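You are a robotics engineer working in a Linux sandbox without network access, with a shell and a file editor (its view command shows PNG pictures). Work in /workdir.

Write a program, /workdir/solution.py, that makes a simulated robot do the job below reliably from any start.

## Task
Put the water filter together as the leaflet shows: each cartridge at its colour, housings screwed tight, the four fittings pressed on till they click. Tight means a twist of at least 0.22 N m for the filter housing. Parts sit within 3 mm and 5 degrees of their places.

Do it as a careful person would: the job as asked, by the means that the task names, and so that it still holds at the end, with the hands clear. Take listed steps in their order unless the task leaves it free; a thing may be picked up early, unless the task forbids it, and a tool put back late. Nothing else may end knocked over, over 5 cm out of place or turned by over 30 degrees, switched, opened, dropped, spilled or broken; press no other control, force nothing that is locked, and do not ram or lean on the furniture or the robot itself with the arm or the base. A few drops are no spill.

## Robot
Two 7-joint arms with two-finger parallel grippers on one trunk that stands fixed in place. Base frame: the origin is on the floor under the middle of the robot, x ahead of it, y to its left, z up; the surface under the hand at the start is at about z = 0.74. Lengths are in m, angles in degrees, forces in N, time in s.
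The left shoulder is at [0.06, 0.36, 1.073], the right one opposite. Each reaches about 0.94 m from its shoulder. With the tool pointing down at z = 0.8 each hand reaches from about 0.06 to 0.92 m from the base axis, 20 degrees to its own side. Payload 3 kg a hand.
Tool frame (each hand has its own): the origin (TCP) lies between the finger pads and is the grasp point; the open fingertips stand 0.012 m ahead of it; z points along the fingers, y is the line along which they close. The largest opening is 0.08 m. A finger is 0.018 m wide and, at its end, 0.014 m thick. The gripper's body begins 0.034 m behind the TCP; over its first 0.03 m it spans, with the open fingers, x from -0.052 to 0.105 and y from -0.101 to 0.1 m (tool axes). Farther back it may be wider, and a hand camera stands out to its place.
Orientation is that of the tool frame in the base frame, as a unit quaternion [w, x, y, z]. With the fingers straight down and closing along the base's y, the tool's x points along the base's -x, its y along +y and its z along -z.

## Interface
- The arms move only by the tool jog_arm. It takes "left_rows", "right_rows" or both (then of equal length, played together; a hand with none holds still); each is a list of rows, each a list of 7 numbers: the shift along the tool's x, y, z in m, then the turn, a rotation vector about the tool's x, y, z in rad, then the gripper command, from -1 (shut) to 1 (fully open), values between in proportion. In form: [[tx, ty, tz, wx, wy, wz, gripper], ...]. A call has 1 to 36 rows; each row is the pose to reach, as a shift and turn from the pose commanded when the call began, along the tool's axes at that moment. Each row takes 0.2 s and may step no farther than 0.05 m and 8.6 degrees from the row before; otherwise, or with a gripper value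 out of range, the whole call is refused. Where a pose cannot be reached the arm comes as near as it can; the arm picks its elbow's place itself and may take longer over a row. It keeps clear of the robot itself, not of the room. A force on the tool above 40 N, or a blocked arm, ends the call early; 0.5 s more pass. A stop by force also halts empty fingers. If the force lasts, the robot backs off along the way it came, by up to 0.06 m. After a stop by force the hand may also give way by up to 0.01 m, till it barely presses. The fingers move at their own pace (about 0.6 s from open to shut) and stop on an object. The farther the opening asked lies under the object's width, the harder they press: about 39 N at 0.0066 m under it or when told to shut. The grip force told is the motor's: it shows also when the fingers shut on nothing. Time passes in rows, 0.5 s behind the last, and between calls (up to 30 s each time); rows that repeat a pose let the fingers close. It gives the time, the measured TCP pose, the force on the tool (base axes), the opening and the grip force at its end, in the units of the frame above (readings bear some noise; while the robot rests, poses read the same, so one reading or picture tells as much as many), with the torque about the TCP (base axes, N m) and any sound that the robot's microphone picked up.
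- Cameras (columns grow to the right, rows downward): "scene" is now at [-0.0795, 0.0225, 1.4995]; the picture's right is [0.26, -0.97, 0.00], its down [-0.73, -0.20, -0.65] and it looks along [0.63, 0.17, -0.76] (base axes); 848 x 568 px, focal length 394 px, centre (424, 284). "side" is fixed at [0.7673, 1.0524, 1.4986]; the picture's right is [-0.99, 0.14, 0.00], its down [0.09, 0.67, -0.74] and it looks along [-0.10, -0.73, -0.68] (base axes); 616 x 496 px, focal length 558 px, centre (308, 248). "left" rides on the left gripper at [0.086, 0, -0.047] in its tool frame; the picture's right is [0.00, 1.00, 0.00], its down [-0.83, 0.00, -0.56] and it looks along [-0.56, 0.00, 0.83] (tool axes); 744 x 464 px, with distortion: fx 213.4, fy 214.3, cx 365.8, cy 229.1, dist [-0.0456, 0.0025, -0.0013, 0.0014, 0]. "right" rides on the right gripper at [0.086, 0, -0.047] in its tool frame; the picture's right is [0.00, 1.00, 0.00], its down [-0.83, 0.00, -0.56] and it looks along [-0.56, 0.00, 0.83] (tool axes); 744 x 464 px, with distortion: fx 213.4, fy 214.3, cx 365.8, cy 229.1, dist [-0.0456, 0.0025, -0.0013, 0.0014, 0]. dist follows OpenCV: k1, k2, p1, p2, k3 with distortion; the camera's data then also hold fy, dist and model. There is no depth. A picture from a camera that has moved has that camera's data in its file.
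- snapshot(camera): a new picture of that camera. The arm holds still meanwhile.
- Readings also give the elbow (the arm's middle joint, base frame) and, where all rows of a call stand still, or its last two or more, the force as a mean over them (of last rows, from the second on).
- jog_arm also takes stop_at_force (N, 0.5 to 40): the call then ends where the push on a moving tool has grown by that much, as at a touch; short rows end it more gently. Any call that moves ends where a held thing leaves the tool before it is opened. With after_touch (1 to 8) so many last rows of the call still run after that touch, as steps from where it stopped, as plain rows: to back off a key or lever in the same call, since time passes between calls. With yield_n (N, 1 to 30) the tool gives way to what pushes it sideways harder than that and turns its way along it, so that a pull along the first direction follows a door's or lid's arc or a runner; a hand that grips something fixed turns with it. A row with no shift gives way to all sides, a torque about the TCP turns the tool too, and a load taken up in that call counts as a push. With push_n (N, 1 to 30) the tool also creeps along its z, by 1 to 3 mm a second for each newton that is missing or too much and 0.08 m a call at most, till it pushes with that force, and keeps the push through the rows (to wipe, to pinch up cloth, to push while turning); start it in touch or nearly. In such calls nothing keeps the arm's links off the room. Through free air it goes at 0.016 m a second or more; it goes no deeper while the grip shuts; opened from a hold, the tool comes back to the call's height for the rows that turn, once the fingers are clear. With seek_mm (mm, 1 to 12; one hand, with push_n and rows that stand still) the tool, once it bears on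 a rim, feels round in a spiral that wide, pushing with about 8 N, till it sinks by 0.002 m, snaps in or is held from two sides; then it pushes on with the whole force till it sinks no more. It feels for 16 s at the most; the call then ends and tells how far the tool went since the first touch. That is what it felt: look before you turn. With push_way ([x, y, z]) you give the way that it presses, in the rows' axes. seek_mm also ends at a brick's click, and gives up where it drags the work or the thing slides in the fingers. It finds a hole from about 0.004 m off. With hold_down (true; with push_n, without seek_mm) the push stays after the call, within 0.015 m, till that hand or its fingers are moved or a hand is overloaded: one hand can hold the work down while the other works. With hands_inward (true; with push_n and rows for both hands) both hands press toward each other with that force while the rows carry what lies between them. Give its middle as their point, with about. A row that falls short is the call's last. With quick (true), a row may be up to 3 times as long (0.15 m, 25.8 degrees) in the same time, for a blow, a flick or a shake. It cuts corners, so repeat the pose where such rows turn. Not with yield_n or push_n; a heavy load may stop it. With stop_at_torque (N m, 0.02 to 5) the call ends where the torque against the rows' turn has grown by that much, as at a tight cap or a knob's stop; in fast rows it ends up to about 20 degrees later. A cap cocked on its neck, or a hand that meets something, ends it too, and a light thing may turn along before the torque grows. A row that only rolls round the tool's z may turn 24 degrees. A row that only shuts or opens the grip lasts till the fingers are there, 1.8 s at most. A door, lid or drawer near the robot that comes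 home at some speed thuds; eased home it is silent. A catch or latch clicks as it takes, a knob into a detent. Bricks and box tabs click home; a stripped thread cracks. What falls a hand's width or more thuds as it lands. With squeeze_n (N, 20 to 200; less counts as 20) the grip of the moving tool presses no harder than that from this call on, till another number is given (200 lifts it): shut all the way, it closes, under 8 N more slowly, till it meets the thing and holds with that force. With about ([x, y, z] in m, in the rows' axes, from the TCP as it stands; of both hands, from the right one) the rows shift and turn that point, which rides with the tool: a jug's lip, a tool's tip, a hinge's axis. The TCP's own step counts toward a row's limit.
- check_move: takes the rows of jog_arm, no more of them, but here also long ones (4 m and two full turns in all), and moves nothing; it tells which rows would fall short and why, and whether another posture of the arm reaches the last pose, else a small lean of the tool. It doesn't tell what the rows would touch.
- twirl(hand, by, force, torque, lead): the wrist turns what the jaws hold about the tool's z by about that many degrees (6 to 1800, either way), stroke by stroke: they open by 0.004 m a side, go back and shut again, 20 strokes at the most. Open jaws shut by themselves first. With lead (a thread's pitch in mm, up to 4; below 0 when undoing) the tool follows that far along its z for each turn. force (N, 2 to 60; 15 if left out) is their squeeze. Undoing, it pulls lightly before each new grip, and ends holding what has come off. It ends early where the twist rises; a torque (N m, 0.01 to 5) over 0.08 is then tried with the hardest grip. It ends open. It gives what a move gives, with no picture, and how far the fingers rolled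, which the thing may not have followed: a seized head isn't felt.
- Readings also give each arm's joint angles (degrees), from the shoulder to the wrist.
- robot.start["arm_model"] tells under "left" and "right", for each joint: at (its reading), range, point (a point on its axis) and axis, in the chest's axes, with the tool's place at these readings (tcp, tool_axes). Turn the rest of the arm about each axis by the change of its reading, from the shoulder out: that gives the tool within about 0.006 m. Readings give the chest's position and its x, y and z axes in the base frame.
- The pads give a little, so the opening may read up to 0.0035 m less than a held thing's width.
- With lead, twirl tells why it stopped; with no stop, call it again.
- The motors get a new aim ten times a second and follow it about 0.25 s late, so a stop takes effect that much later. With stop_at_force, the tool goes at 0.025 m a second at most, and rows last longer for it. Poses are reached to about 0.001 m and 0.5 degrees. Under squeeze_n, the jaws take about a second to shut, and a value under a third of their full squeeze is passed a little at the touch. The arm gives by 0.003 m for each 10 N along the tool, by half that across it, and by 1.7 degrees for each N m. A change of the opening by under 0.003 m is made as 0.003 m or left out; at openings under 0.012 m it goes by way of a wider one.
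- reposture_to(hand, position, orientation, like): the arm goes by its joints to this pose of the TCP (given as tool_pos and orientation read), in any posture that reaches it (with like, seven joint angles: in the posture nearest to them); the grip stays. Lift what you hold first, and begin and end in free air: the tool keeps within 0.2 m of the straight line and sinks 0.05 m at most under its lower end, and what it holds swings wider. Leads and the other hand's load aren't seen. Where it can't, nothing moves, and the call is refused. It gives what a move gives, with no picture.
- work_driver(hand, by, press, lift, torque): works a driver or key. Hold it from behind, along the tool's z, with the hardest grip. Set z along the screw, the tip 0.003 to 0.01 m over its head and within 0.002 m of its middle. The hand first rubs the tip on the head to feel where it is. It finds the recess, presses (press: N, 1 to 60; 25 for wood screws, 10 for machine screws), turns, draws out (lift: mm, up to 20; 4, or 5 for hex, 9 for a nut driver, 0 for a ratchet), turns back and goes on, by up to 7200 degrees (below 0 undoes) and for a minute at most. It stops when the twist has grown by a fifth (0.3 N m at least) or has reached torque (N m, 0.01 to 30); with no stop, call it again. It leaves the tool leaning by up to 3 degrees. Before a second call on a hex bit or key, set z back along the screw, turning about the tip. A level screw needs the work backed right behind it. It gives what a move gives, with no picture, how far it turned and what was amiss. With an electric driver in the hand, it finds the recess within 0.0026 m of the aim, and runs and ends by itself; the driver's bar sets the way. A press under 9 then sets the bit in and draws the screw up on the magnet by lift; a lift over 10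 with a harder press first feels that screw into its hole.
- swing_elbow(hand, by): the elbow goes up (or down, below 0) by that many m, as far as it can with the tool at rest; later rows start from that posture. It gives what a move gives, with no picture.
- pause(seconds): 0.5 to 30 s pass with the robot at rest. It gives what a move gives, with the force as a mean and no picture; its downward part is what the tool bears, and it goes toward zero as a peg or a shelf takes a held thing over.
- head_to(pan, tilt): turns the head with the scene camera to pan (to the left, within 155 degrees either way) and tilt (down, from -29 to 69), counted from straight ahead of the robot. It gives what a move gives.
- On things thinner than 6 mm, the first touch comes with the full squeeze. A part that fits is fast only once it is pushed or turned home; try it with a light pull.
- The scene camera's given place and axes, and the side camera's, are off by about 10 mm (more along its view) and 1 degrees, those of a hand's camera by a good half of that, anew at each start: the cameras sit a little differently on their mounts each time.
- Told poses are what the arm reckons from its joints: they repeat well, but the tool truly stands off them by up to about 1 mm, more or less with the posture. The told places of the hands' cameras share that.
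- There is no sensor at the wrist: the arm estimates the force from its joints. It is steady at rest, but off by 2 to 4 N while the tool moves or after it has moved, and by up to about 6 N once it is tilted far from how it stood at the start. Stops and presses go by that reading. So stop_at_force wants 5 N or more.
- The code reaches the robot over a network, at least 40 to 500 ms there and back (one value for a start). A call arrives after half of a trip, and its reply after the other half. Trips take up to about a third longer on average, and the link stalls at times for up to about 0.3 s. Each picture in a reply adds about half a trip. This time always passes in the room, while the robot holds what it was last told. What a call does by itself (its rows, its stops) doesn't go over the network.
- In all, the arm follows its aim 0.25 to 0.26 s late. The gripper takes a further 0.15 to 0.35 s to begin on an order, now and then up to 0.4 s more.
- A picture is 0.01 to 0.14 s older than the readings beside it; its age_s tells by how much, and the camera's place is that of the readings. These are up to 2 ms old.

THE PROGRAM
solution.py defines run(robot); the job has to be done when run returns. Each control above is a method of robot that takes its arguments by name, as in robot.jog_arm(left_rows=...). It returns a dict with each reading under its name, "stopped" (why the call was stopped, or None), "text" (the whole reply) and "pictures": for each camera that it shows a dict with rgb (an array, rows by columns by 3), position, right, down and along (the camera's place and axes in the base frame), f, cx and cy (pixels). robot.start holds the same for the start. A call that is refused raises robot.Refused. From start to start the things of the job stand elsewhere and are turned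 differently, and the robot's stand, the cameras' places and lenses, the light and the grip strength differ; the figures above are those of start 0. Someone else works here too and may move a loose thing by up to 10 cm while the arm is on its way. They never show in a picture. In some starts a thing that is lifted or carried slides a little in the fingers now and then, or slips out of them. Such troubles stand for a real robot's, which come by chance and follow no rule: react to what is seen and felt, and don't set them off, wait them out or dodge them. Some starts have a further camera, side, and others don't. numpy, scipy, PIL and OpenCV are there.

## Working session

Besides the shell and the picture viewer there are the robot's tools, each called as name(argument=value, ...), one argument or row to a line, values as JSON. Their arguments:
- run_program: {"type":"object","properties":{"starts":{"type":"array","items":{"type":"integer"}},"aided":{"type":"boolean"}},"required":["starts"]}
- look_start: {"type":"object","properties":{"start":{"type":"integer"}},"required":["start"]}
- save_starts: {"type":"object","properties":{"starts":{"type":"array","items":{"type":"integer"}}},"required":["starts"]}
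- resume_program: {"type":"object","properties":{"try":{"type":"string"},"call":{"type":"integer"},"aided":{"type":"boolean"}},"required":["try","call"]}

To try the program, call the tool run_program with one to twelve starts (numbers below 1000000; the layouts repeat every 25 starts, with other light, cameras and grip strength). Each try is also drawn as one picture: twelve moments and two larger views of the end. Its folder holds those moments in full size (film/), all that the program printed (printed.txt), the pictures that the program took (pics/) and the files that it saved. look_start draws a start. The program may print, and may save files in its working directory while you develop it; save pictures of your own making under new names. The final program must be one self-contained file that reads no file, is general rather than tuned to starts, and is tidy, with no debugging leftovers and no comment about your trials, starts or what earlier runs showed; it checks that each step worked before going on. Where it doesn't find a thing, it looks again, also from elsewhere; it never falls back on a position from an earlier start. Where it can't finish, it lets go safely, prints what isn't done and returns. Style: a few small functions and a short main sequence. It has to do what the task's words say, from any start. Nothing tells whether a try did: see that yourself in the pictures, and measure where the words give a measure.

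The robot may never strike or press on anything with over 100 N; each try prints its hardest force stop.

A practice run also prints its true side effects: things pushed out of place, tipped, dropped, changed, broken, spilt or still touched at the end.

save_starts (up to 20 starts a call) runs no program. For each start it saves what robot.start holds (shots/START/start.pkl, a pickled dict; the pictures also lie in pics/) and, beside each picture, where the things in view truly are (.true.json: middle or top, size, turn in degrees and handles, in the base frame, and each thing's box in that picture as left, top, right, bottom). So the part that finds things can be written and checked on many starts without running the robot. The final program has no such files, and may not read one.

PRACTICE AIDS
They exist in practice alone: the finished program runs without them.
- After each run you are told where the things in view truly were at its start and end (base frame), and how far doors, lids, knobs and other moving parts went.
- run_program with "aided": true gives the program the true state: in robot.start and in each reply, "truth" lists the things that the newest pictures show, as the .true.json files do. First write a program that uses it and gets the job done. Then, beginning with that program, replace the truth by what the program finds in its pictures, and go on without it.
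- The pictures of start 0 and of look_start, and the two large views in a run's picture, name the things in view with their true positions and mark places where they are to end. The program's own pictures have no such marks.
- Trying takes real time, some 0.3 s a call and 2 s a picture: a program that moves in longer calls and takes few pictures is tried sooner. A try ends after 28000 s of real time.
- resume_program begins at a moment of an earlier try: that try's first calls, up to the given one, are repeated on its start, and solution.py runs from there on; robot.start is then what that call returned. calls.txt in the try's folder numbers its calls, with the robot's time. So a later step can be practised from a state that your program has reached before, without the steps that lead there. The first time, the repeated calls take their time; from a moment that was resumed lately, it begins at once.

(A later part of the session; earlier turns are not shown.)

```bash
cd /workdir; cat src/d_find.py
```

```text
# ---------------------------------------------------------------- finding things

MOUNT_SPREAD = np.array([0.008] * 3 + [0.012] * 3)
OVERVIEWS = np.array([[0.58, 0.36, 1.06, 0, 0], [0.5, 0.2, 1.1, -45, 0], [0.6, 0.5, 1.1, -60, 10]])
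# Poses in the base's frame.
CALIBRATION = [(-0.05, 0.03, 0.146, 0, -10), (0.05, 0.03, 0.146, -180, -10), (0, -0.02, 0.146, -90, 10)]
LOOKOUTS = [(0, 0.1, 0.2, -90, 0), (-0.28, 0.06, 0.21, -90, 0), (0.26, 0.11, 0.2, -90, -5), (0.26, 0.03, 0.2, -30, 10),
            (0.2, 0.22, 0.2, -60, -10), (-0.1, 0.2, 0.2, -120, -10), (-0.25, 0.05, 0.24, -160, 0)]


def uncovered(job, view, but=None):
    """A picture without the fingers, the load and the fitted parts, but for those under one seat."""
    clouds = [part.kind.cloud(job.seat(part)) for part in job.parts if part.fitted and part.seat[:2] != but]
    return view.without(view.fingers + clouds + ([job.load.part.kind.cloud(job.load.place(job.arm))] if job.load else []))


def search_base(job, view, middle, reach):
    postures = BASE.standing(UP * (job.table + BASE.rest), range(0, 360, 2))
    places = [refine([view], BASE.shape, guess, [0.005, 0.005, 0, 2, 0, 0], (5, 3, 2))
              for guess in itertools.islice(search([view], BASE, grid(middle, reach, BASE.grain), postures), 4)]
    scores = [support([view], BASE.shape, place, BASE.grain)[0] for place in places]
    return places[np.argmax(scores)] if max(scores, default=0) > BASE.least else None


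def find_base(job):
    """Looks for the base from high up."""
    for pose in OVERVIEWS:
        travel(job, pose)
        view = job.look()
        view = view.without(view.fingers)
        place = search_base(job, view, pose, 0.45)
        if place is not None:
            job.base = place
            return view
    raise Trouble("the base is not in sight")


def calibrate(job):
    """Fits the hand camera's mount and the base's place together, from several sides."""
    for _ in range(3):
        job.mount[:] = 0
        views = [find_base(job)]
        for pose in CALIBRATION:
            travel(job, job.over_base(pose))
            views.append(uncovered(job, job.look()))
            job.base = refine(views, BASE.shape, job.base, [0.02, 0.02, 0.002, 3, 0, 0], (14, 10, 6, 3, 2, 1.5), MOUNT_SPREAD)
        if abs(job.base[2] - BASE.rest - TABLE) < 0.003:
            job.base[2] = TABLE + BASE.rest
        job.base = refine(views, BASE.shape, job.base, [0.02, 0.02, 0, 3, 0, 0], (2, 1.5, 1.5), MOUNT_SPREAD)
        job.bench, job.table = job.base, job.base[2] - BASE.rest
        scores = [support([view], BASE.shape, job.base)[0] for view in views]
        job.clarity = np.median(scores)
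        if min(scores) > max(0.45 * job.clarity, 0.14):
            return views
    raise Trouble("the pictures of the base do not agree")


def sight_base(job, view):
    """Follows the base in a new picture; False if it has moved by more than a little or is not in view."""
    def fit(guess, spread):
        place = refine([view], BASE.shape, guess, spread * np.array([1, 1, 0, 300, 0, 0]), (8, 5, 3, 2, 1.5, 1.5))
        return support([view], BASE.shape, place, least_seen=0.3)[0], place

    known, view, enough = job.base, uncovered(job, view), 0.43 * job.clarity
    score, place = fit(known, 0.001)
    guess = search_base(job, view, known, 0.15) if score < enough else None
    if guess is not None:
        score, place = max((score, place), fit(guess, 0.01), key=lambda pair: pair[0])
    if score >= enough:
        job.base = place
        return np.linalg.norm((place - known)[:4] * [1, 1, 1, 0.003]) < 0.008
    if not job.load:
        view = uncovered(job, find_base(job))
        job.base = refine([view], BASE.shape, job.base, [0.01, 0.01, 0, 3, 0, 0], (6, 3, 2, 1.5))
        return False
    return score > 0.1 or job.load.part.kind in FITTINGS  # it is mostly hidden from close by; a click will tell


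def match(job, kind, views, guess, any_posture=False):
    """Fits a part near a guess; gives how well the pictures bear it out, and its place."""
    shape, views = kind.shape_at(guess), [view.without(view.fingers) for view in views]
    freedom = np.array([0.004, 0.004, 0.004, 8 * kind.keyed, 8, 8])
    level = freedom * [1, 1, 0, 1, 0, 0]
    place = refine(views, shape, guess, freedom if any_posture else level, (6, 4, 2, 1.5, 1.5))
    if not any_posture:
        return max(support([view], shape, place)[0] for view in views) * possible(job, kind, place), place
    flat = settled(job, kind, place)
    places = [place] + ([] if flat is None else [refine(views, shape, flat, level, (2, 1.5))])
    scores = np.median([support([view], shape, places) for view in views], 0)
    best = -1 if scores[-1] > scores[0] - 0.075 else 0
    return scores[best] * possible(job, kind, places[best]), places[best]


def settled(job, kind, place):
    """The place at which a part stands or lies flat on a surface, if it nearly does."""
    tilt = 90 * round(tilt_of(place) / 90)
    flat = np.r_[place[:4], tilt * unit(place[4:])]
    flat[:3] += kind.cloud(place).mean(0) - kind.cloud(flat).mean(0)
    gap = min(kind.cloud(flat)[:, 2].min() - job.table - np.array([0, BOARD.rest, PEDESTAL, BASE.rest]), key=abs)
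    if abs(gap) < 0.004 and abs(tilt - tilt_of(place)) < (3 if kind is SEAL else 10):
        return flat - [0, 0, gap, 0, 0, 0]


def possible(job, kind, place):
    """Whether a part at this place stays out of the table and the base."""
    x, y, z = ((kind.cloud(place) - job.base[:3]) @ place_axes(job.base)).T
    return (z > np.where((np.abs(x) < 0.175) & (np.abs(y) < 0.042), -0.005, -0.004 - BASE.rest)).all()


def sight(job, part, views, guesses, any_posture=False):
    """Takes the best of some guesses as the place of a part; False if the pictures bear none out."""
    matches = [match(job, part.kind, views, guess, any_posture) for guess in guesses]
    score, place = max(matches, key=lambda pair: pair[0], default=(0, None))
    seen = score > (0.28 if any_posture and part.kind is SPOUT else part.kind.least)  # much else has streaks like steel
    if seen:
        part.place, part.lost = place, False
        part.home = part.home if part.touched else place
    return seen


def candidates(job, part, views, middle, reach, postures):
    """The likeliest places of a part round a point, but for those that other things take up."""
    ports = [BASE.shape.rims[:, :3][BASE.shape.rims[:, 1] * sign > 0] for sign in (1, -1)] + [circle(*TAP, 0, 0.012)]
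    clouds = [placed(port, job.base) for port in ports]
    clouds += [other.kind.cloud(other.place) for other in job.loose(part) if part.touched and not other.kind.rest]
    views = [uncovered(job, view, part.seat and part.seat[:2]).without(clouds) for view in views]
    spots = grid(middle, reach, part.kind.grain)
    x, y = ((spots - job.bench[:2]) @ place_axes(job.bench)[:2, :2]).T
    spots = spots[(np.abs(x) < 0.55) & (y > -0.13) & (np.linalg.norm(spots - job.arm.shoulder[:2], axis=1) < 0.95)]
    return [guess for guess in itertools.islice(search(views, part.kind, spots, postures), 10)
            if all(np.linalg.norm((guess - other.place)[:2]) > 0.02 for other in job.loose(part))][:4]


def spot(job, part, views, middle, reach, postures, any_posture=False):
    return sight(job, part, views, candidates(job, part, views, middle, reach, postures), any_posture)


def spot_laid_out(job, part, views):
    """Searches for a part as it is laid out. The elbow and the spout stand in line with the knob and the stopper."""
    kind, row = part.kind, {other.kind: other.place for other in job.loose() if not other.touched}
    if not kind.keyed:
        return spot(job, part, views, job.base, 0.55, kind.standing(UP * (job.table + kind.rest)))
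    guide = STOPPER if kind is ELBOW else ELBOW
    if KNOB not in row or guide not in row:
        return False
    yaw = bearing(row[guide] - row[KNOB])
    job.board.place = BOARD.standing([*(row[guide][:3] - FITTINGS[guide] * heading(yaw))[:2], job.table + BOARD.rest], [yaw])[0]
    if kind is ELBOW:
        return spot(job, part, views, job.holder(kind), 0.004, kind.standing(UP * (job.table + kind.rest), [yaw + 90]))
    part.place = part.home = kind.standing(job.holder(kind), [yaw + 90])[0]
    part.lost = False  # it is looked at when its turn comes
    return True


def survey(job, views):
    """Goes from lookout to lookout till all parts are found that the hand has not had yet."""
    wanted = sorted((part for part in job.parts if not part.touched), key=lambda part: part.kind.keyed)
    for part in wanted:
        part.lost = True
    for count, pose in enumerate(LOOKOUTS, 1):
        travel(job, job.over_base(pose))
        views.append(job.look())
        if count >= 3:
            wanted = [part for part in wanted if not spot_laid_out(job, part, views)]
            if not wanted:
                return
    for part in wanted:
        if not spot_laid_out(job, part, views):
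            hunt(job, part)


def views_round(job, point, height, count):
    """Takes pictures of a point from several sides."""
    outward = (point[:3] - job.arm.shoulder) * [1, 1, 0]
    above, front = point[:3] - unit(outward) * max(np.linalg.norm(outward) - 0.68, 0), heading(job.bench[3] + 90)
    above += front * max(0.03, 0.06 - (above - job.bench[:3]) @ front)
    poses = np.array([[*above[:2], job.table + height, azimuth, 0] for azimuth in AZIMUTHS])
    costs = np.minimum(pose_costs(job, poses, None, job.arm.width), 1000)
    for _ in range(count):
        pose = poses[costs.argmin()]
        costs += 30 * np.maximum(1 - np.abs(wrapped(AZIMUTHS - pose[3])) / 80, 0)
        travel(job, pose)
        yield job.look()


def bore_shown(job, end):
    """Looks at one end of the lying knob: above 0 if it has the dark bore, below 0 if it is plain."""
    way = place_axes(end)[:, 2]
    pose = np.r_[(end[:3] - 0.06 * way)[:2], job.table + 0.17, bearing(way), 0]
    if pose_costs(job, pose[None], None, job.arm.width)[0] > 20:
        return 0
    travel(job, pose)
    return job.look().shows("dark", placed(circle(0, 0, 0, 0.002), end)).max() - 0.3


def inspect(job, part, guess):
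    """Settles by close pictures from three sides whether a part is near a guess, and how it lies."""
    kind, middle = part.kind, part.kind.cloud(guess).mean(0)
    views = list(views_round(job, middle, 0.18, 3))
    tilts = {SEAL: (0, 15, 30, 45, 60, 75), SPOUT: (75, 90, 105)}.get(kind, (0, 75, 90, 105))
    postures = kind.resting(job.table + np.arange(0, 0.055, 0.006), tilts, 8)
    if kind.posts[0][2] > 0.04:
        postures = postures[place_axes(postures)[:, :, 2] @ place_axes(guess)[:, 2] > 0.85]
    if not spot(job, part, views, middle, 0.024, postures, any_posture=True):
        return False
    if kind is KNOB and tilt_of(part.place) > 60:
        part.place = max(both_ends(part), key=lambda end: bore_shown(job, end))
    return True


def in_port(job, part, view):
    """Whether a small fitting has fallen into its own port: its colour then shows where its head belongs."""
    def shown(view):
        return np.mean(view.shows(paint, head) - view.shows("dark", head)) > 0.5

    (paint, point), seat = part.kind.marks[0], job.seat(part)
    head = placed(point + circle(0, 0, 0.003, 0.004), seat)
    views = list(views_round(job, seat, 0.18, 3)) if shown(view) else []
    if sum(map(shown, views)) < 2:
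        return False
    places = part.kind.standing(seat + [0, 0, 0.001, 0, 0, 0], range(0, 360, 5))
    part.place, part.lost = places[support(views, part.kind.shape_at(seat), places).argmax()], False
    return True


def hunt(job, part):
    """Looks for a part that may lie anyhow: round where it was last, then from the lookouts."""
    def views():
        if part.place is not None:
            yield from views_round(job, part.place, 0.26, 2)
        for pose in LOOKOUTS:
            travel(job, job.over_base(pose))
            yield job.look()

    tilts = {SEAL: (0, 30, 55), SPOUT: (80, 90, 100)}.get(part.kind, (0, 90))
    part.lost, postures = True, part.kind.resting(job.table + np.array([0, 0.017, 0.036]), tilts, 8)
    for view in views():
        if part.kind is SPOUT and any(follow_spout(job, part, view, at_outlet) for at_outlet in (False, True)):
            return
        if part.kind in (STOPPER, ELBOW, KNOB) and part.seat and in_port(job, part, view):
            return
        for guess in candidates(job, part, [view], view.eye, 0.36, postures):
            if match(job, part.kind, [view], guess)[0] > part.kind.least and inspect(job, part, guess):
                return
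    raise NotFound("it is not in sight")


def follow_spout(job, part, view, at_outlet):
    """The spout mirrors its surroundings: its stem is placed by the holder or port, and the picture tells its yaw."""
    if not at_outlet:
        follow(job, job.board, view)
    turns = np.arange(-180, 180, 5)
    places = SPOUT.standing(job.socket(part) if at_outlet else job.holder(SPOUT), part.place[3] + turns)
    scores = support([view.without(view.fingers)], SPOUT.shape_at(places[0]), places)
    unturned = scores[np.abs(turns) <= 20].max() > max(scores.max() - 0.1, SPOUT.least)
    if scores.max() > SPOUT.least:
        part.place, part.lost = places[np.abs(turns).argmin() if unturned else scores.argmax()], False
    return scores.max() > SPOUT.least


def follow(job, part, view):
    """Finds a part again in a new picture, where it was or near there."""
    known = part.place
    if part.kind is SPOUT and upright(known):
        return follow_spout(job, part, view, known[2] > job.base[2])
    turns = range(-40, 41, 10) if part.kind.keyed else [0]
    postures = np.array([[0, 0, known[2], known[3] + turn, *known[4:]] for turn in turns])
    seen = sight(job, part, [view], [known]) or (not part.touched and spot(job, part, [view], known, 0.13, postures))
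    if not upright(known) and np.linalg.norm((part.place - known)[:3]) < 0.006:
        part.place = known  # it was measured from three sides
    return seen


def slid(place, arm, slides):
    """The place of the load after it has slid (ahead, sideways, up), pitched and rolled between the jaws."""
    ahead, side, pivot = heading(arm.pose[3]), heading(arm.pose[3] + 90), arm.position + PINCH * arm.axes[:, 2]
    turns = slides[:, 3:] @ [side, ahead]
    origins = np.einsum("nij,nj->ni", turned(np.radians(turns)), place[:3] - pivot + slides[:, :3] @ [ahead, side, UP])
    return np.c_[pivot + origins, np.full(len(slides), place[3]), place[4:] + turns[:, :2]]


def sight_load(job, view):
    """Measures how the load sits in the jaws; False if it has slid."""
    arm, load, kind = job.arm, job.load, job.load.part.kind
    if arm.width < 0.002:
        raise Trouble("the hand is empty")
    known, spread, shape = load.place(arm), np.array(kind.slides), Shape(kind.shape.cylinders, kind.glints)
    crown = placed(np.vstack([circle(0, 0, 0.107, 0.018), circle(0, 0, 0.095, 0.02)]), known)  # it mirrors the hand
    views = [view.without([crown] if kind is HOUSING else view.fingers if kind in (SEAL, STOPPER, ELBOW, KNOB) else [])]
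    steps = np.array(list(itertools.product([-1.5, 0, 1.5], [0], np.arange(-15, 4) / 3, np.arange(-12, 13) / 3,
                                            np.arange(-4, 5) * 0.75)))
    steps = np.unique(steps * (spread > 0), axis=0)
    guesses = slid(known, arm, steps * spread)
    scores = support(views, shape, guesses, 0.002, least_seen=0.4) - 0.003 * (steps ** 2).sum(1)
    places = [known] + [refine(views, shape, guess, slid(guess, arm, np.diag(spread)) - guess)
                        for guess in [known, *guesses[np.argsort(-scores)[:2]]]]
    scores = support(views, shape, places, least_seen=0.4) + [0.12, 0.03, 0, 0]
    place = places[scores.argmax()]
    if scores.max() < kind.least and kind not in FITTINGS:  # the jaws hide most of a fitting
        raise Trouble("it sits askew in the hand")
    if np.linalg.norm((place - known) * [1, 1, 1, 0, 0.0005, 0.0005]) < 0.0025:
        return True
    load.origin, load.axes = (place[:3] - arm.position) @ arm.axes, arm.axes.T @ place_axes(place)
    return False
```

```bash
cd /workdir; cat src/e_steps.py; cat dev/log.py
```

```text
# ---------------------------------------------------------------- taking and putting

# Offsets (ahead, sideways) at which a seat is felt for; a part is known less well along the jaws than between them.
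FEELERS = set(itertools.product(np.arange(-5, 6) * 0.0015, np.arange(-2, 3) * 0.0013))


def approach(job, part):
    """Comes down over a part, looking on the way; searches or plans anew if it is not where it was."""
    for _ in range(5):
        known, searched = part.place, part.lost
        if part.lost and part.touched:
            hunt(job, part)
        elif part.lost:
            survey(job, [])  # its neighbours may have been moved with it
        sure = searched and np.linalg.norm((part.place - known)[:3]) < 0.004
        way, known = plan(job, part), part.place
        job.arm.jaws = (way.grip[5] + part.kind.play_at(known)) / 0.04 - 1
        for height in (0.11, 0.045):
            travel(job, lifted(way.pick(part), height))
            view = job.look()
            seen = follow(job, part, view) or sure
            shift = np.linalg.norm((part.place - known)[:4] * [1, 1, 1, 0.0005])
            part.lost = not seen or (shift > 0.02 and not part.touched)
            if part.lost or shift > 0.008:
                break
            for other in job.loose(part):
                if height > 0.1 and not other.kind.rest and np.linalg.norm((other.place - known)[:2]) < 0.2:
                    follow(job, other, view)
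        else:
            return way
    raise Trouble("it does not stay in one place")


def take(job, part, way):
    """Grips a part and lifts it clear."""
    arm, pose = job.arm, way.pick(part)
    arm.go(lifted(pose, 0.035))
    part.touched = True
    job.mishaps.append((pose, 8 if upright(part.place) else np.inf))
    if arm.move(lifted(pose, 0.004), speed=0.025, stop_at_force=8):
        arm.move(lifted(pose, -0.003 * (part.kind is SEAL)), speed=0.006, stop_at_force=8)
    if arm.position[2] > pose[2] + 0.0025:
        raise Trouble("the fingers met something")
    origin, axes = in_hand(way.grip)
    origin += (pose[:3] - arm.position) @ arm.axes * [1, 0, 1]
    if not -0.003 < arm.grip(0, squeeze_n=20 if part.kind is SEAL else 200) - way.grip[5] < 0.002:
        raise Trouble("the grip missed")
    job.mishaps.pop()
    part.place = part.kind.spun(part.place, way.pick_turn)
    job.load, arm.clicked = Load(part, origin, axes, arm.width), False
    arm.go(lifted(pose, 0.02), speed=0.03)


def align(job, part, way):
    """Carries the load low to the front of the base, then over where it goes; gives the pose that it will have there."""
    def goal():
        return job.load.pose_for(way.put(job, part))

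    def in_line():
        view = job.look()
        if way.spot is not None and part.kind.stemmed:
            sight(job, job.board, [uncovered(job, view)], [job.board.place])
        return sight_load(job, view) & (not on_base or view.eye[2] < job.base[2] + 0.04 or sight_base(job, view))

    on_base = way.put(job, part)[2] > job.base[2] - 0.001
    if on_base and part.kind is not SEAL:
        porch = goal() + [*(0.064 + part.kind.posts[0][1] - part.seat[1]) * heading(job.base[3] + 90), 0, 0]
        porch[2] = safe_heights(job, porch[None])[0]
        travel(job, porch)
        in_line()
    for _ in range(5):
        travel(job, lifted(goal(), 0.014 + (part.kind.entry if way.spot is None else 0.014) * (part.kind is not SEAL)))
        if in_line():
            return goal()
    raise Trouble("it does not come into line")


def press(arm, pose, force, speed=0.008):
    """Pushes down on a pose till the force is there; gives the height that is left over it."""
    arm.move(lifted(pose, -0.004 - force / 1500), speed=speed, stop_at_force=force)
    if not arm.stopped:
        arm.go(lifted(pose, 0.002))
    elif "force" not in arm.stopped and not arm.clicked:
        raise Trouble(arm.stopped)
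    return arm.position[2] - pose[2]


def feel(arm, home, force, slack, count):
    """Lowers the load till it is within the slack of home; gives the pose, or None.

    At a rim it feels round about, lightly so that nothing creeps in the jaws, and closer where the rim gives way.
    """
    height, lefts, middle = arm.position[2] - home[2], {}, np.zeros(2)
    while len(lefts) < count + 8 * middle.any():
        spot = min(sorted(FEELERS - set(lefts), reverse=True), key=lambda spot: np.hypot(*(spot - middle) * [1, 1.7]))
        pose = home + np.r_[spot @ heading(home[3] + np.array([0, 90])), 0, 0]
        arm.go(lifted(pose, height), speed=0.05)
        left = press(arm, pose, 5, 0.005) if lefts else None
        if not lefts or left < np.median(list(lefts.values())) - 0.0004:
            left = press(arm, pose, force, 0.012)
            if left < slack:
                return pose
            middle = np.array(spot) if left < min(lefts.values(), default=0) else middle
        lefts[spot], height = left, max(left + 0.005, 0.019)
        arm.go(lifted(arm.pose, height - left), speed=0.05)


def feel_in(job, part, way, force, slack):
    """Brings the load into line and lowers it; where it does not go in, looks again."""
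    for count in (13, 21, 45):
        pose = feel(job.arm, align(job, part, way), force, slack, count)
        if pose is not None:
            return pose
    raise Trouble("it does not go in")


def let_go(job, play=RELEASE, rise=0.04):
    arm, load = job.arm, job.load
    arm.grip(max(arm.width, load.width if load else 0) + play)
    if load:
        load.part.place, job.load = load.place(arm), None
    arm.go(lifted(arm.pose, rise), speed=0.08, roughly=True)


def set_down(job, part, way):
    """Lowers the load to a place where it stands or lies by itself, and lets it go."""
    feel_in(job, part, way, 8, 0.008 if part.kind.stemmed and upright(way.spot) else 0.02)
    let_go(job, 0.01)
    part.place = way.put(job, part)
    part.lost = not upright(part.place)  # it may have rolled


def nudge(job, part):
    """Shifts a part that no grip fits towards more room."""
    arm, (start, end) = job.arm, plan_nudge(job, part)
    arm.grip(0)
    travel(job, lifted(start, 0.045))
    arm.move(start, speed=0.015, stop_at_force=6)
    depth = arm.position[2] - start[2] - 0.002 * bool(arm.stopped)
    arm.move(lifted(start, depth), lifted(end, depth), speed=0.02, stop_at_force=20)
    arm.go(lifted(arm.pose, 0.03), speed=0.02, roughly=True)
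    part.place, part.lost = part.place + [*(end - start) / 2, 0], True
    job.mishaps.append((start, 15))
    face_base(job, part)


def back_off(job, part):
    """After a mishap: puts back what the hand still holds, or lets go and rises, and the part has to be found anew."""
    arm, load = job.arm, job.load
    if load and "left the tool" not in arm.stopped and arm.width > 0.002:
        with contextlib.suppress(Trouble):
            arm.go(lifted(arm.pose, 0.02), speed=0.05, roughly=True)
            travel(job, lifted(load.pose_for(part.place), 0.03))
            feel(arm, load.pose_for(part.place), 8, 0.008, 13)
    part.lost = True
    with contextlib.suppress(Trouble):
        let_go(job, 0.01, 0.06)


# ---------------------------------------------------------------- the leaflet's steps

def sight_seal(job, part):
    """How the seal lies on its collar."""
    job.arm.go(job.over_base([*part.seat[:2], 0.046, -90, 0]))
    view = job.look()
    sight_base(job, view)
    views, seat = [view.without(view.fingers)], job.seat(part)
    places = [refine(views, SEAL.shape, seat + [0, 0, height, 0, 0, 0], [0.004, 0.004, 0.004, 0, 10, 10],
                     (12, 8, 6, 4, 2, 1.5, 1.5)) for height in (0.002, 0.012)]
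    scores = support(views, SEAL.shape, places)
    place = places[scores.argmax()]
    if scores.max() < 0.15 or np.linalg.norm((place - seat)[:2]) > 0.01:
        raise Trouble("it is not on its collar")
    return place


def fit_seal(job, part, way):
    job.arm.move(align(job, part, way), speed=0.012, stop_at_force=8)
    let_go(job, SEAL.play, 0.025)
    strip_down(job, part)


def caught(job, part):
    """Whether a seal that has fallen lies on a free collar, which then becomes its seat."""
    for seat in job.free_seats(part):
        if np.linalg.norm(placed(np.array(seat[:3]), job.base)[:2] - part.place[:2]) < 0.007:
            part.seat = seat
            return True
    return False


def strip_down(job, part):
    """Levels a seal that lies on its collar and strips it down with the fingertips."""
    arm = job.arm
    arm.jaws = 0.042 / 0.04 - 1
    ring = sight_seal(job, part)
    for _ in range(4):
        turn = wrapped(2 * (bearing(ring[4:]) - job.base[3] + 90)) / 2 * (tilt_of(ring) > 3)
        pose = job.over_base([*part.seat[:2], 0.0163, np.clip(turn, -58, 58) - 90, 0])
        for width, height in ((0.042, 0.01), (0.051, 0)):
            arm.go(lifted(pose, 0.028))
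            arm.grip(width)
            left = press(arm, lifted(pose, height), 32, 0.01)
        arm.go(lifted(pose, 0.028))
        ring = sight_seal(job, part)
        if left < 0.0018 and ring[2] < job.seat(part)[2] + 0.002 and tilt_of(ring) < 4:
            return
    raise Trouble("it does not go down the collar")


def fit_cartridge(job, part, way):
    feel_in(job, part, way, 32, 0.004)
    let_go(job, 0.01)
    views = itertools.chain([face_base(job, part)], views_round(job, job.seat(part), 0.21, 2))
    if not any(match(job, part.kind, [view], job.seat(part))[0] > 0.15 for view in views):
        raise Trouble("it is not in its seat")


def fit_housing(job, part, way):
    feel_in(job, part, way, 8, 0.0135)
    let_go(job, 0.013, 0.012)


def clasp(job, part, height, azimuth):
    """Shuts the jaws on a housing that stands on the base."""
    arm = job.arm
    arm.grip(0.068)
    arm.go(job.over_base([*part.seat[:2], height, azimuth, 0]), spin=110, quick=True)
    if abs(arm.grip(0) - HOUSING.grips[0][5]) > 0.003:
        raise Trouble("the grip missed")


def stroke(job, part, turn, spin):
    """Turns a housing on, pressing so that the base stays put; True if the twist ends the turn."""
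    arm = job.arm
    clasp(job, part, 0.096, -32)
    if spin < 50:
        arm.play([arm.pose] * 3, push_n=10)
    arm.move(arm.pose - [0, 0, 0, turn, 0], spin=spin, push_n=10, stop_at_torque=0.4 if spin < 50 else 0.5)
    return "torque" in arm.stopped


def is_tight(job, part):
    """Whether a short stroke is ended by the twist, or takes the whole base round."""
    yaw = job.base[3]
    if stroke(job, part, 12, 20):
        return True
    let_go(job, 0.012)
    face_base(job, part)
    travel(job, job.over_base([*part.seat[:2], 0.1, -32, 0]))
    return abs(wrapped(job.base[3] - yaw)) > 5


def tighten(job, part):
    """Screws a housing down its two and a half turns, in strokes that fit between its neighbours, till it is tight."""
    job.arm.grip(0.068)
    travel(job, job.over_base([*part.seat[:2], 0.1, -32, 0]))
    for turn, spin in [(116, 100)] * 6 + [(116, 28)] + [(104, 28)] * 4:
        if (stroke(job, part, turn, spin) or turn < 116) and is_tight(job, part):
            if not part.seat[0]:
                draw_nearer(job, part)
            let_go(job, 0.012)
            return True
    clasp(job, part, 0.096, -32)  # it has missed its thread: it is drawn up till that catches
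    job.arm.move(lifted(job.arm.pose, 0.012), speed=0.004, stop_at_force=8)
    let_go(job, 0.012, 0.012)
    return False


def draw_nearer(job, part):
    """Slides the base a little towards the shoulder by its middle housing: fitting the elbow takes a long reach."""
    arm = job.arm
    clasp(job, part, 0.085, -90)
    shift = 0.028 * heading(bearing(arm.shoulder - job.base[:3]))
    arm.go(arm.pose + [*shift, 0, 0], speed=0.02)
    arm.go(arm.pose - [*shift / 28, 0, 0])
    job.base = job.base + [*shift * 26 / 28, 0, 0, 0]


def fit_fitting(job, part, way):
    """Presses a fitting in till it clicks; where the fingers come down too far for that, it grips higher."""
    arm, pose = job.arm, feel_in(job, part, way, 8, 0.008)
    outward = np.r_[heading(bearing(pose[:3] - arm.shoulder)), 0, 0]
    for slants in ((0.0015, 0), (0.0015, 0.003), (0.0015, -0.0015)):
        for slant in slants:
            if not arm.clicked:
                press(arm, pose + slant * outward, 33)
        if arm.clicked:
            let_go(job)
            break
        if part.kind is SPOUT:  # it may stand beside its port, and would topple
            arm.go(lifted(arm.pose, 0.03), speed=0.03)
            pose = feel_in(job, part, way, 8, 0.008)
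        else:
            arm.grip(arm.width + RELEASE)
            arm.go(lifted(pose, arm.position[2] - pose[2] + 0.004))
            arm.grip(0)
    if job.load or not arm.clicked:
        raise Trouble("it has not clicked home")


FITTERS = {SEAL: fit_seal, HOUSING: fit_housing, **dict.fromkeys(CARTRIDGES.values(), fit_cartridge),
           **dict.fromkeys(FITTINGS, fit_fitting)}


def face_base(job, part):
    """Looks from the front where the base now stands."""
    travel(job, job.over_base([0.8 * part.seat[0], 0.07, 0.15, -90, 0]))
    view = job.look()
    sight_base(job, view)
    return view


def bring(job, part):
    """Carries a part to its seat, or to a place on the way there; True once it sits in its seat."""
    if part.lost and part.touched:
        hunt(job, part)
    if part.kind is SEAL and caught(job, part):
        travel(job, lifted(job.over_base([*part.seat[:3], -90, 0]), 0.05))
        strip_down(job, part)
    else:
        try:
            way = approach(job, part)
        except NoRoom:
            return nudge(job, part)
        take(job, part, way)
        if way.spot is not None:
            return set_down(job, part, way)
        FITTERS[part.kind](job, part, way)
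    part.fitted = True
    return True


def persist(job, step, part):
    """Repeats a step till it has worked, and backs off after each mishap."""
    patience, job.mishaps = 12, []
    while patience > 0:
        patience -= 1
        try:
            if step(job, part):
                return
        except Trouble as trouble:
            print(f"{part.kind.name}: {trouble}")
            patience -= 4 * isinstance(trouble, NotFound)
            back_off(job, part)
            face_base(job, part)
    raise Trouble(f"the {part.kind.name} could not be fitted")


def install(job, part):
    persist(job, bring, part)
    if part.kind is HOUSING:
        persist(job, tighten, part)
        face_base(job, part)
    part.done = True


def in_order(job):
    """The parts step by step, each with its seat; within a step, those in front go first."""
    for step in LEAFLET:
        kinds, front = [kind for kind, _ in step], placed(np.array([-0.1, 0.3, 0]), job.base)
        for _ in step:
            part = min((part for part in job.parts if part.kind in kinds and not part.seat),
                       key=lambda part: np.linalg.norm(part.place[:3] - front))
            part.seat = job.free_seats(part)[0]
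            yield part


def run(robot):
    other, job = Arm(robot, "right"), Job(robot)
    try:
        other.move(lifted(other.pose, 0.08))
        other.move(np.array([0.35, -0.4, 1.15, 0, 0]))
        survey(job, calibrate(job))
        for part in in_order(job):
            install(job, part)
    except Trouble as trouble:
        print(f"Stopped: {trouble}. Not done:", ", ".join(part.kind.name for part in job.parts if not part.done))
    with contextlib.suppress(Trouble):
        travel(job, OVERVIEWS[0])

# ================= development logging (not part of the final program)
import pickle, functools, traceback, time
np.set_printoptions(precision=4, suppress=True, linewidth=200)
_L = open('log.txt', 'w'); _V = open('views.pkl', 'wb'); _S = dict(n=0, snaps=[], truth=None, job=None, clock=0, seen={}, part=None)
def log(*a): print('%4d %4.0f' % (_S['n'], _S['clock']), *a, file=_L, flush=True)
def r3(x, k=3): return np.round(np.asarray(x, float), k).tolist()
def pl(p): return '[%.4f %.4f %.4f %.0f %.0f %.0f]' % tuple(p)
class _R:
    def __init__(s, r): s.r, s.start, s.Refused = r, r.start, r.Refused
    def __getattr__(s, k):
        def f(**kw):
            o = getattr(s.r, k)(**kw); _S['n'] += 1; _S['clock'] = o.get('clock', _S['clock']); _S['last'] = o
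            h = [l for l in o.get('text', '').splitlines() if l.startswith('heard')]
            st = (o.get('stopped') or '').split('hand): ')[-1]
            if h or (st and not ('stop_at_force' in kw and 'changed' in st) and 'torque' not in st): log('  !!', {a: b for a, b in kw.items() if 'rows' not in a}, st[:40], h, r3(o.get('left_tool_pos', [])), o.get('left_ft_force'), o.get('left_gripper_width'))
            return o
        return f
NAMES = {'seal': 'housing seal', 'housing': 'filter housing', 'yellow cartridge': 'sediment', 'black cartridge': 'carbon', 'green cartridge': 'mineral', 'base': 'filter base'}
CEN = {'elbow': [.0055, 0, .018], 'spout': [.0165, 0, .054], 'base': [-.004, 0, -.009], 'seal': [0, 0, 0], 'housing': [0, 0, .054], 'stopper': [0, 0, .0135], 'knob': [0, 0, .0095]}
def true_of(kind, p):
    T = [t for t in _S['truth'] or [] if NAMES.get(kind.name, kind.name) in t['name']]
    if not T: return ''
    c = placed(np.array(CEN.get(kind.name, [0, 0, .045])), p)
    t = min(T, key=lambda t: np.linalg.norm(t['centre'] - c))
    return 'err %s%s tilt %s' % (r3((c - t['centre']) * 1000, 1), ' yaw %.1f' % wrapped(p[3] - t['yaw'] - (180 if kind is BASE else 270)) if kind.keyed else '', t['tilt'])
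_look = Job.look
def _look2(job):
    v = _look(job); o = _S['last']; _S['job'] = job; _S['truth'] = o.get('truth'); v.n = _S['n']; P = _S['part']
    pickle.dump(dict(o['pictures']['left'], rgb=cv2.imencode('.png', o['pictures']['left']['rgb'])[1], board=job.board.place, n=_S['n'], tool=(job.arm.position, job.arm.axes), w=job.arm.width, truth=o.get('truth'), mount=job.mount.copy(), base=job.base, bench=job.bench, part=P and P.kind.name,
                            place=P and P.place, load=job.load.place(job.arm) if job.load else None,
                            parts=[dict(vars(p), kind=p.kind.name) for p in job.parts], held=job.load and dict(vars(job.load), part=job.parts.index(job.load.part))), _V); _V.flush()
    for t in o.get('truth') or []:
        old = _S['seen'].setdefault(t['name'], [])
        if not any(np.linalg.norm(np.array(t['centre']) - c) < .004 for c in old):
            if len(old) >= (3 if 'housing' in t['name'] else 1) and not (P and P.touched and not P.lost and NAMES.get(P.kind.name, P.kind.name) in t['name']):
                log('MOVED', t['name'], t['centre'], t['yaw'], t['tilt'], 'from', min(old, key=lambda c: np.linalg.norm(np.array(t['centre']) - c)))
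            old.append(t['centre'])
    return v
Job.look = _look2
def wrap(name, after=None, before=None):
    f = globals()[name]
    @functools.wraps(f)
    def g(*a, **k):
        if before: before(*a, **k)
        t = time.process_time(); r = f(*a, **k); _S['dt'] = time.process_time() - t
        if after: after(r, *a, **k)
        return r
    globals()[name] = g
    for k in FITTERS:
        if FITTERS[k] is f: FITTERS[k] = g
def _sup(views, kind, p, **k): return r3([support([v.without(v.fingers)], kind.shape_at(p), p, **k)[0] for v in views][-3:], 2)
wrap('calibrate', lambda r, job: log('calibrated', job.mount, pl(job.base), true_of(BASE, job.base), _sup(r, BASE, job.base)))
def _sight(r, job, part, views, guesses, any_posture=False):
    p = part.place if r else guesses[0] if len(guesses) else None
    if p is None: return log('  sight', part.kind.name, 'NONE')
    if part.kind.rest or part is _S['part'] or not r or not _S['part']: log('  sight', part.kind.name, 'ok' if r else 'NO', pl(p), _sup(views, part.kind, p), true_of(part.kind, p) if part.kind is not BOARD else '')
wrap('sight', _sight)
wrap('follow_spout', lambda r, job, part, v, port: log('  spout', r, port, pl(part.place), _sup([v], SPOUT, part.place), true_of(SPOUT, part.place)))
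wrap('sight_base', lambda r, job, v: log('  base', 'ok' if r else 'SHIFTED', r3(job.base[:4], 4), _sup([uncovered(job, v)], BASE, job.base, least_seen=.3), true_of(BASE, job.base)))
wrap('plan', lambda r, job, part: log('  plan', r3(r.grip), 'pick', r3(r.pick(part)[3:], 0), r.spot is not None and pl(r.spot), 'swing %.0f' % r.pick_turn if part.kind.keyed else '', '%.0fs' % _S['dt']))
wrap('press', lambda r, arm, pose, force, *a: log('  press', force, 'left %.1f' % (r * 1000)))
wrap('feel', lambda r, arm, home, *a: log('  felt NOTHING') if r is None else np.abs(r - home).max() > 1e-5 and log('  felt at', r3([1000 * (r - home)[:3] @ heading(home[3] + t) for t in (0, 90)], 1)))
wrap('caught', lambda r, job, part: r and log('CAUGHT', part.seat))
_untw = Arm.untwist
def _untw2(arm): log('UNTWIST', arm.joints); _untw(arm); log('   now', arm.joints, r3(arm.pose))
Arm.untwist = _untw2
_play0 = Arm.play
def _play1(arm, poses, **k):
    _play0(arm, poses, **k); _S['jm'] = np.maximum(_S.get('jm', 0), np.abs(arm.joints))
    if arm.short: log('SHORT', traceback.extract_stack()[-5].name, traceback.extract_stack()[-6].name, r3(arm.pose, 2), 'for', r3(poses[-1], 2), r3(arm.joints, 0), [l for l in _S['last']['text'].splitlines() if 'out of reach' in l][0].split('can: ')[-1].replace(' (1 is at the shoulder)', '')[-90:])
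Arm.play = _play1
wrap('plan_nudge', lambda r, job, part: log('  NUDGE', r3(r[0]), r3((r[1] - r[0])[:2]), '%.0fs' % _S['dt']))
wrap('bore_shown', lambda r, job, end: log('  bore %.2f' % r))
wrap('in_port', lambda r, job, part, v: r and log('  IN PORT', pl(part.place), true_of(part.kind, part.place)))
wrap('survey', None, lambda *a: log('SURVEY'))
wrap('take', lambda r, job, part, way: log('  taken', job.load.width, job.arm.width, 'dz %.1f' % (1000 * (job.load.origin - in_hand(way.grip)[0])[2])))
wrap('tighten', lambda r, *a: log('  tight', r, _S.pop('turn', 0)))
wrap('sight_seal', lambda r, job, part: log('  ring', r3((r - job.seat(part))[:3] * 1000, 1), r3(r[4:], 0), true_of(SEAL, r)))
wrap('sight_load', lambda r, job, v: log('  load', 'ok' if r else 'SLID', _S['before'], job.arm.width, '' if r else pl(job.load.place(job.arm)) + true_of(job.load.part.kind, job.load.place(job.arm))),
     lambda job, v: _S.update(before=(r3(support([v], job.load.part.kind.shape, job.load.place(job.arm), least_seen=.4), 2), true_of(job.load.part.kind, job.load.place(job.arm)))))
wrap('hunt', lambda r, job, part: log('  found', pl(part.place), '%.0fs' % _S['dt']), lambda job, part: log('HUNT', part.kind.name))
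wrap('back_off', None, lambda job, part: log('TROUBLE', traceback.format_exc().splitlines()[-1][:70]))
wrap('find_base', None, lambda job: log('FIND BASE'))
wrap('install', None, lambda job, part: (_S.update(part=part), log('=====', part.kind.name, part.seat, r3(_S.pop('jm', [0] * 7)[:5:2], 0))))
_install = install
def install(job, part):
    if part.kind.name.split()[-1] in SKIP: return
    try: _install(job, part)
    except Trouble as t: log('GIVEN UP', t); print(part.kind.name, t); part.lost = True; GO_ON or _raise(t)
SKIP = (); GO_ON = False
def _raise(t): raise t
_move = Arm.move
def _move2(arm, *g, **k):
    a = arm.pose; r = _move(arm, *g, **k)
    if 'push_n' in k: _S['turn'] = round(_S.get('turn', 0) + wrapped(a[3] - arm.pose[3]))
    if 'push_n' in k and (k['spin'] < 50 or not r): log('  stroke %.1f z %.4f' % (wrapped(a[3] - arm.pose[3]), arm.position[2]), r, _S['last']['left_ft_torque'][2])
    return r
Arm.move = _move2
_run = run
def restore(robot, d):
    job = Job(robot); job.clarity = .5; job.mount[:] = d['mount']; job.base, job.bench = np.array(d['base']), np.array(d['bench']); job.board.place = None if d.get('board') is None else np.array(d['board']); K = {k.name: k for k, _ in sum(LEAFLET,[])}
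    job.parts = [Part(**{k: K[x] if k == 'kind' else np.array(x) if k in ('place', 'home') and x is not None else x for k, x in p.items() if k != 'dropped'}) for p in d['parts']]
    if d['held']: job.load = Load(**{k: job.parts[x] if k == 'part' else x if k == 'width' else np.array(x) for k, x in d['held'].items()})
    job.arm.jaws = -1 if d['held'] else job.arm.width / .04 - 1
    return job
def run(robot):
    try: _run(_R(robot))
    except Exception: log(traceback.format_exc()); print(traceback.format_exc()[-200:])
    if _S['job']: print('fitted', sum(p.fitted for p in _S['job'].parts))
```

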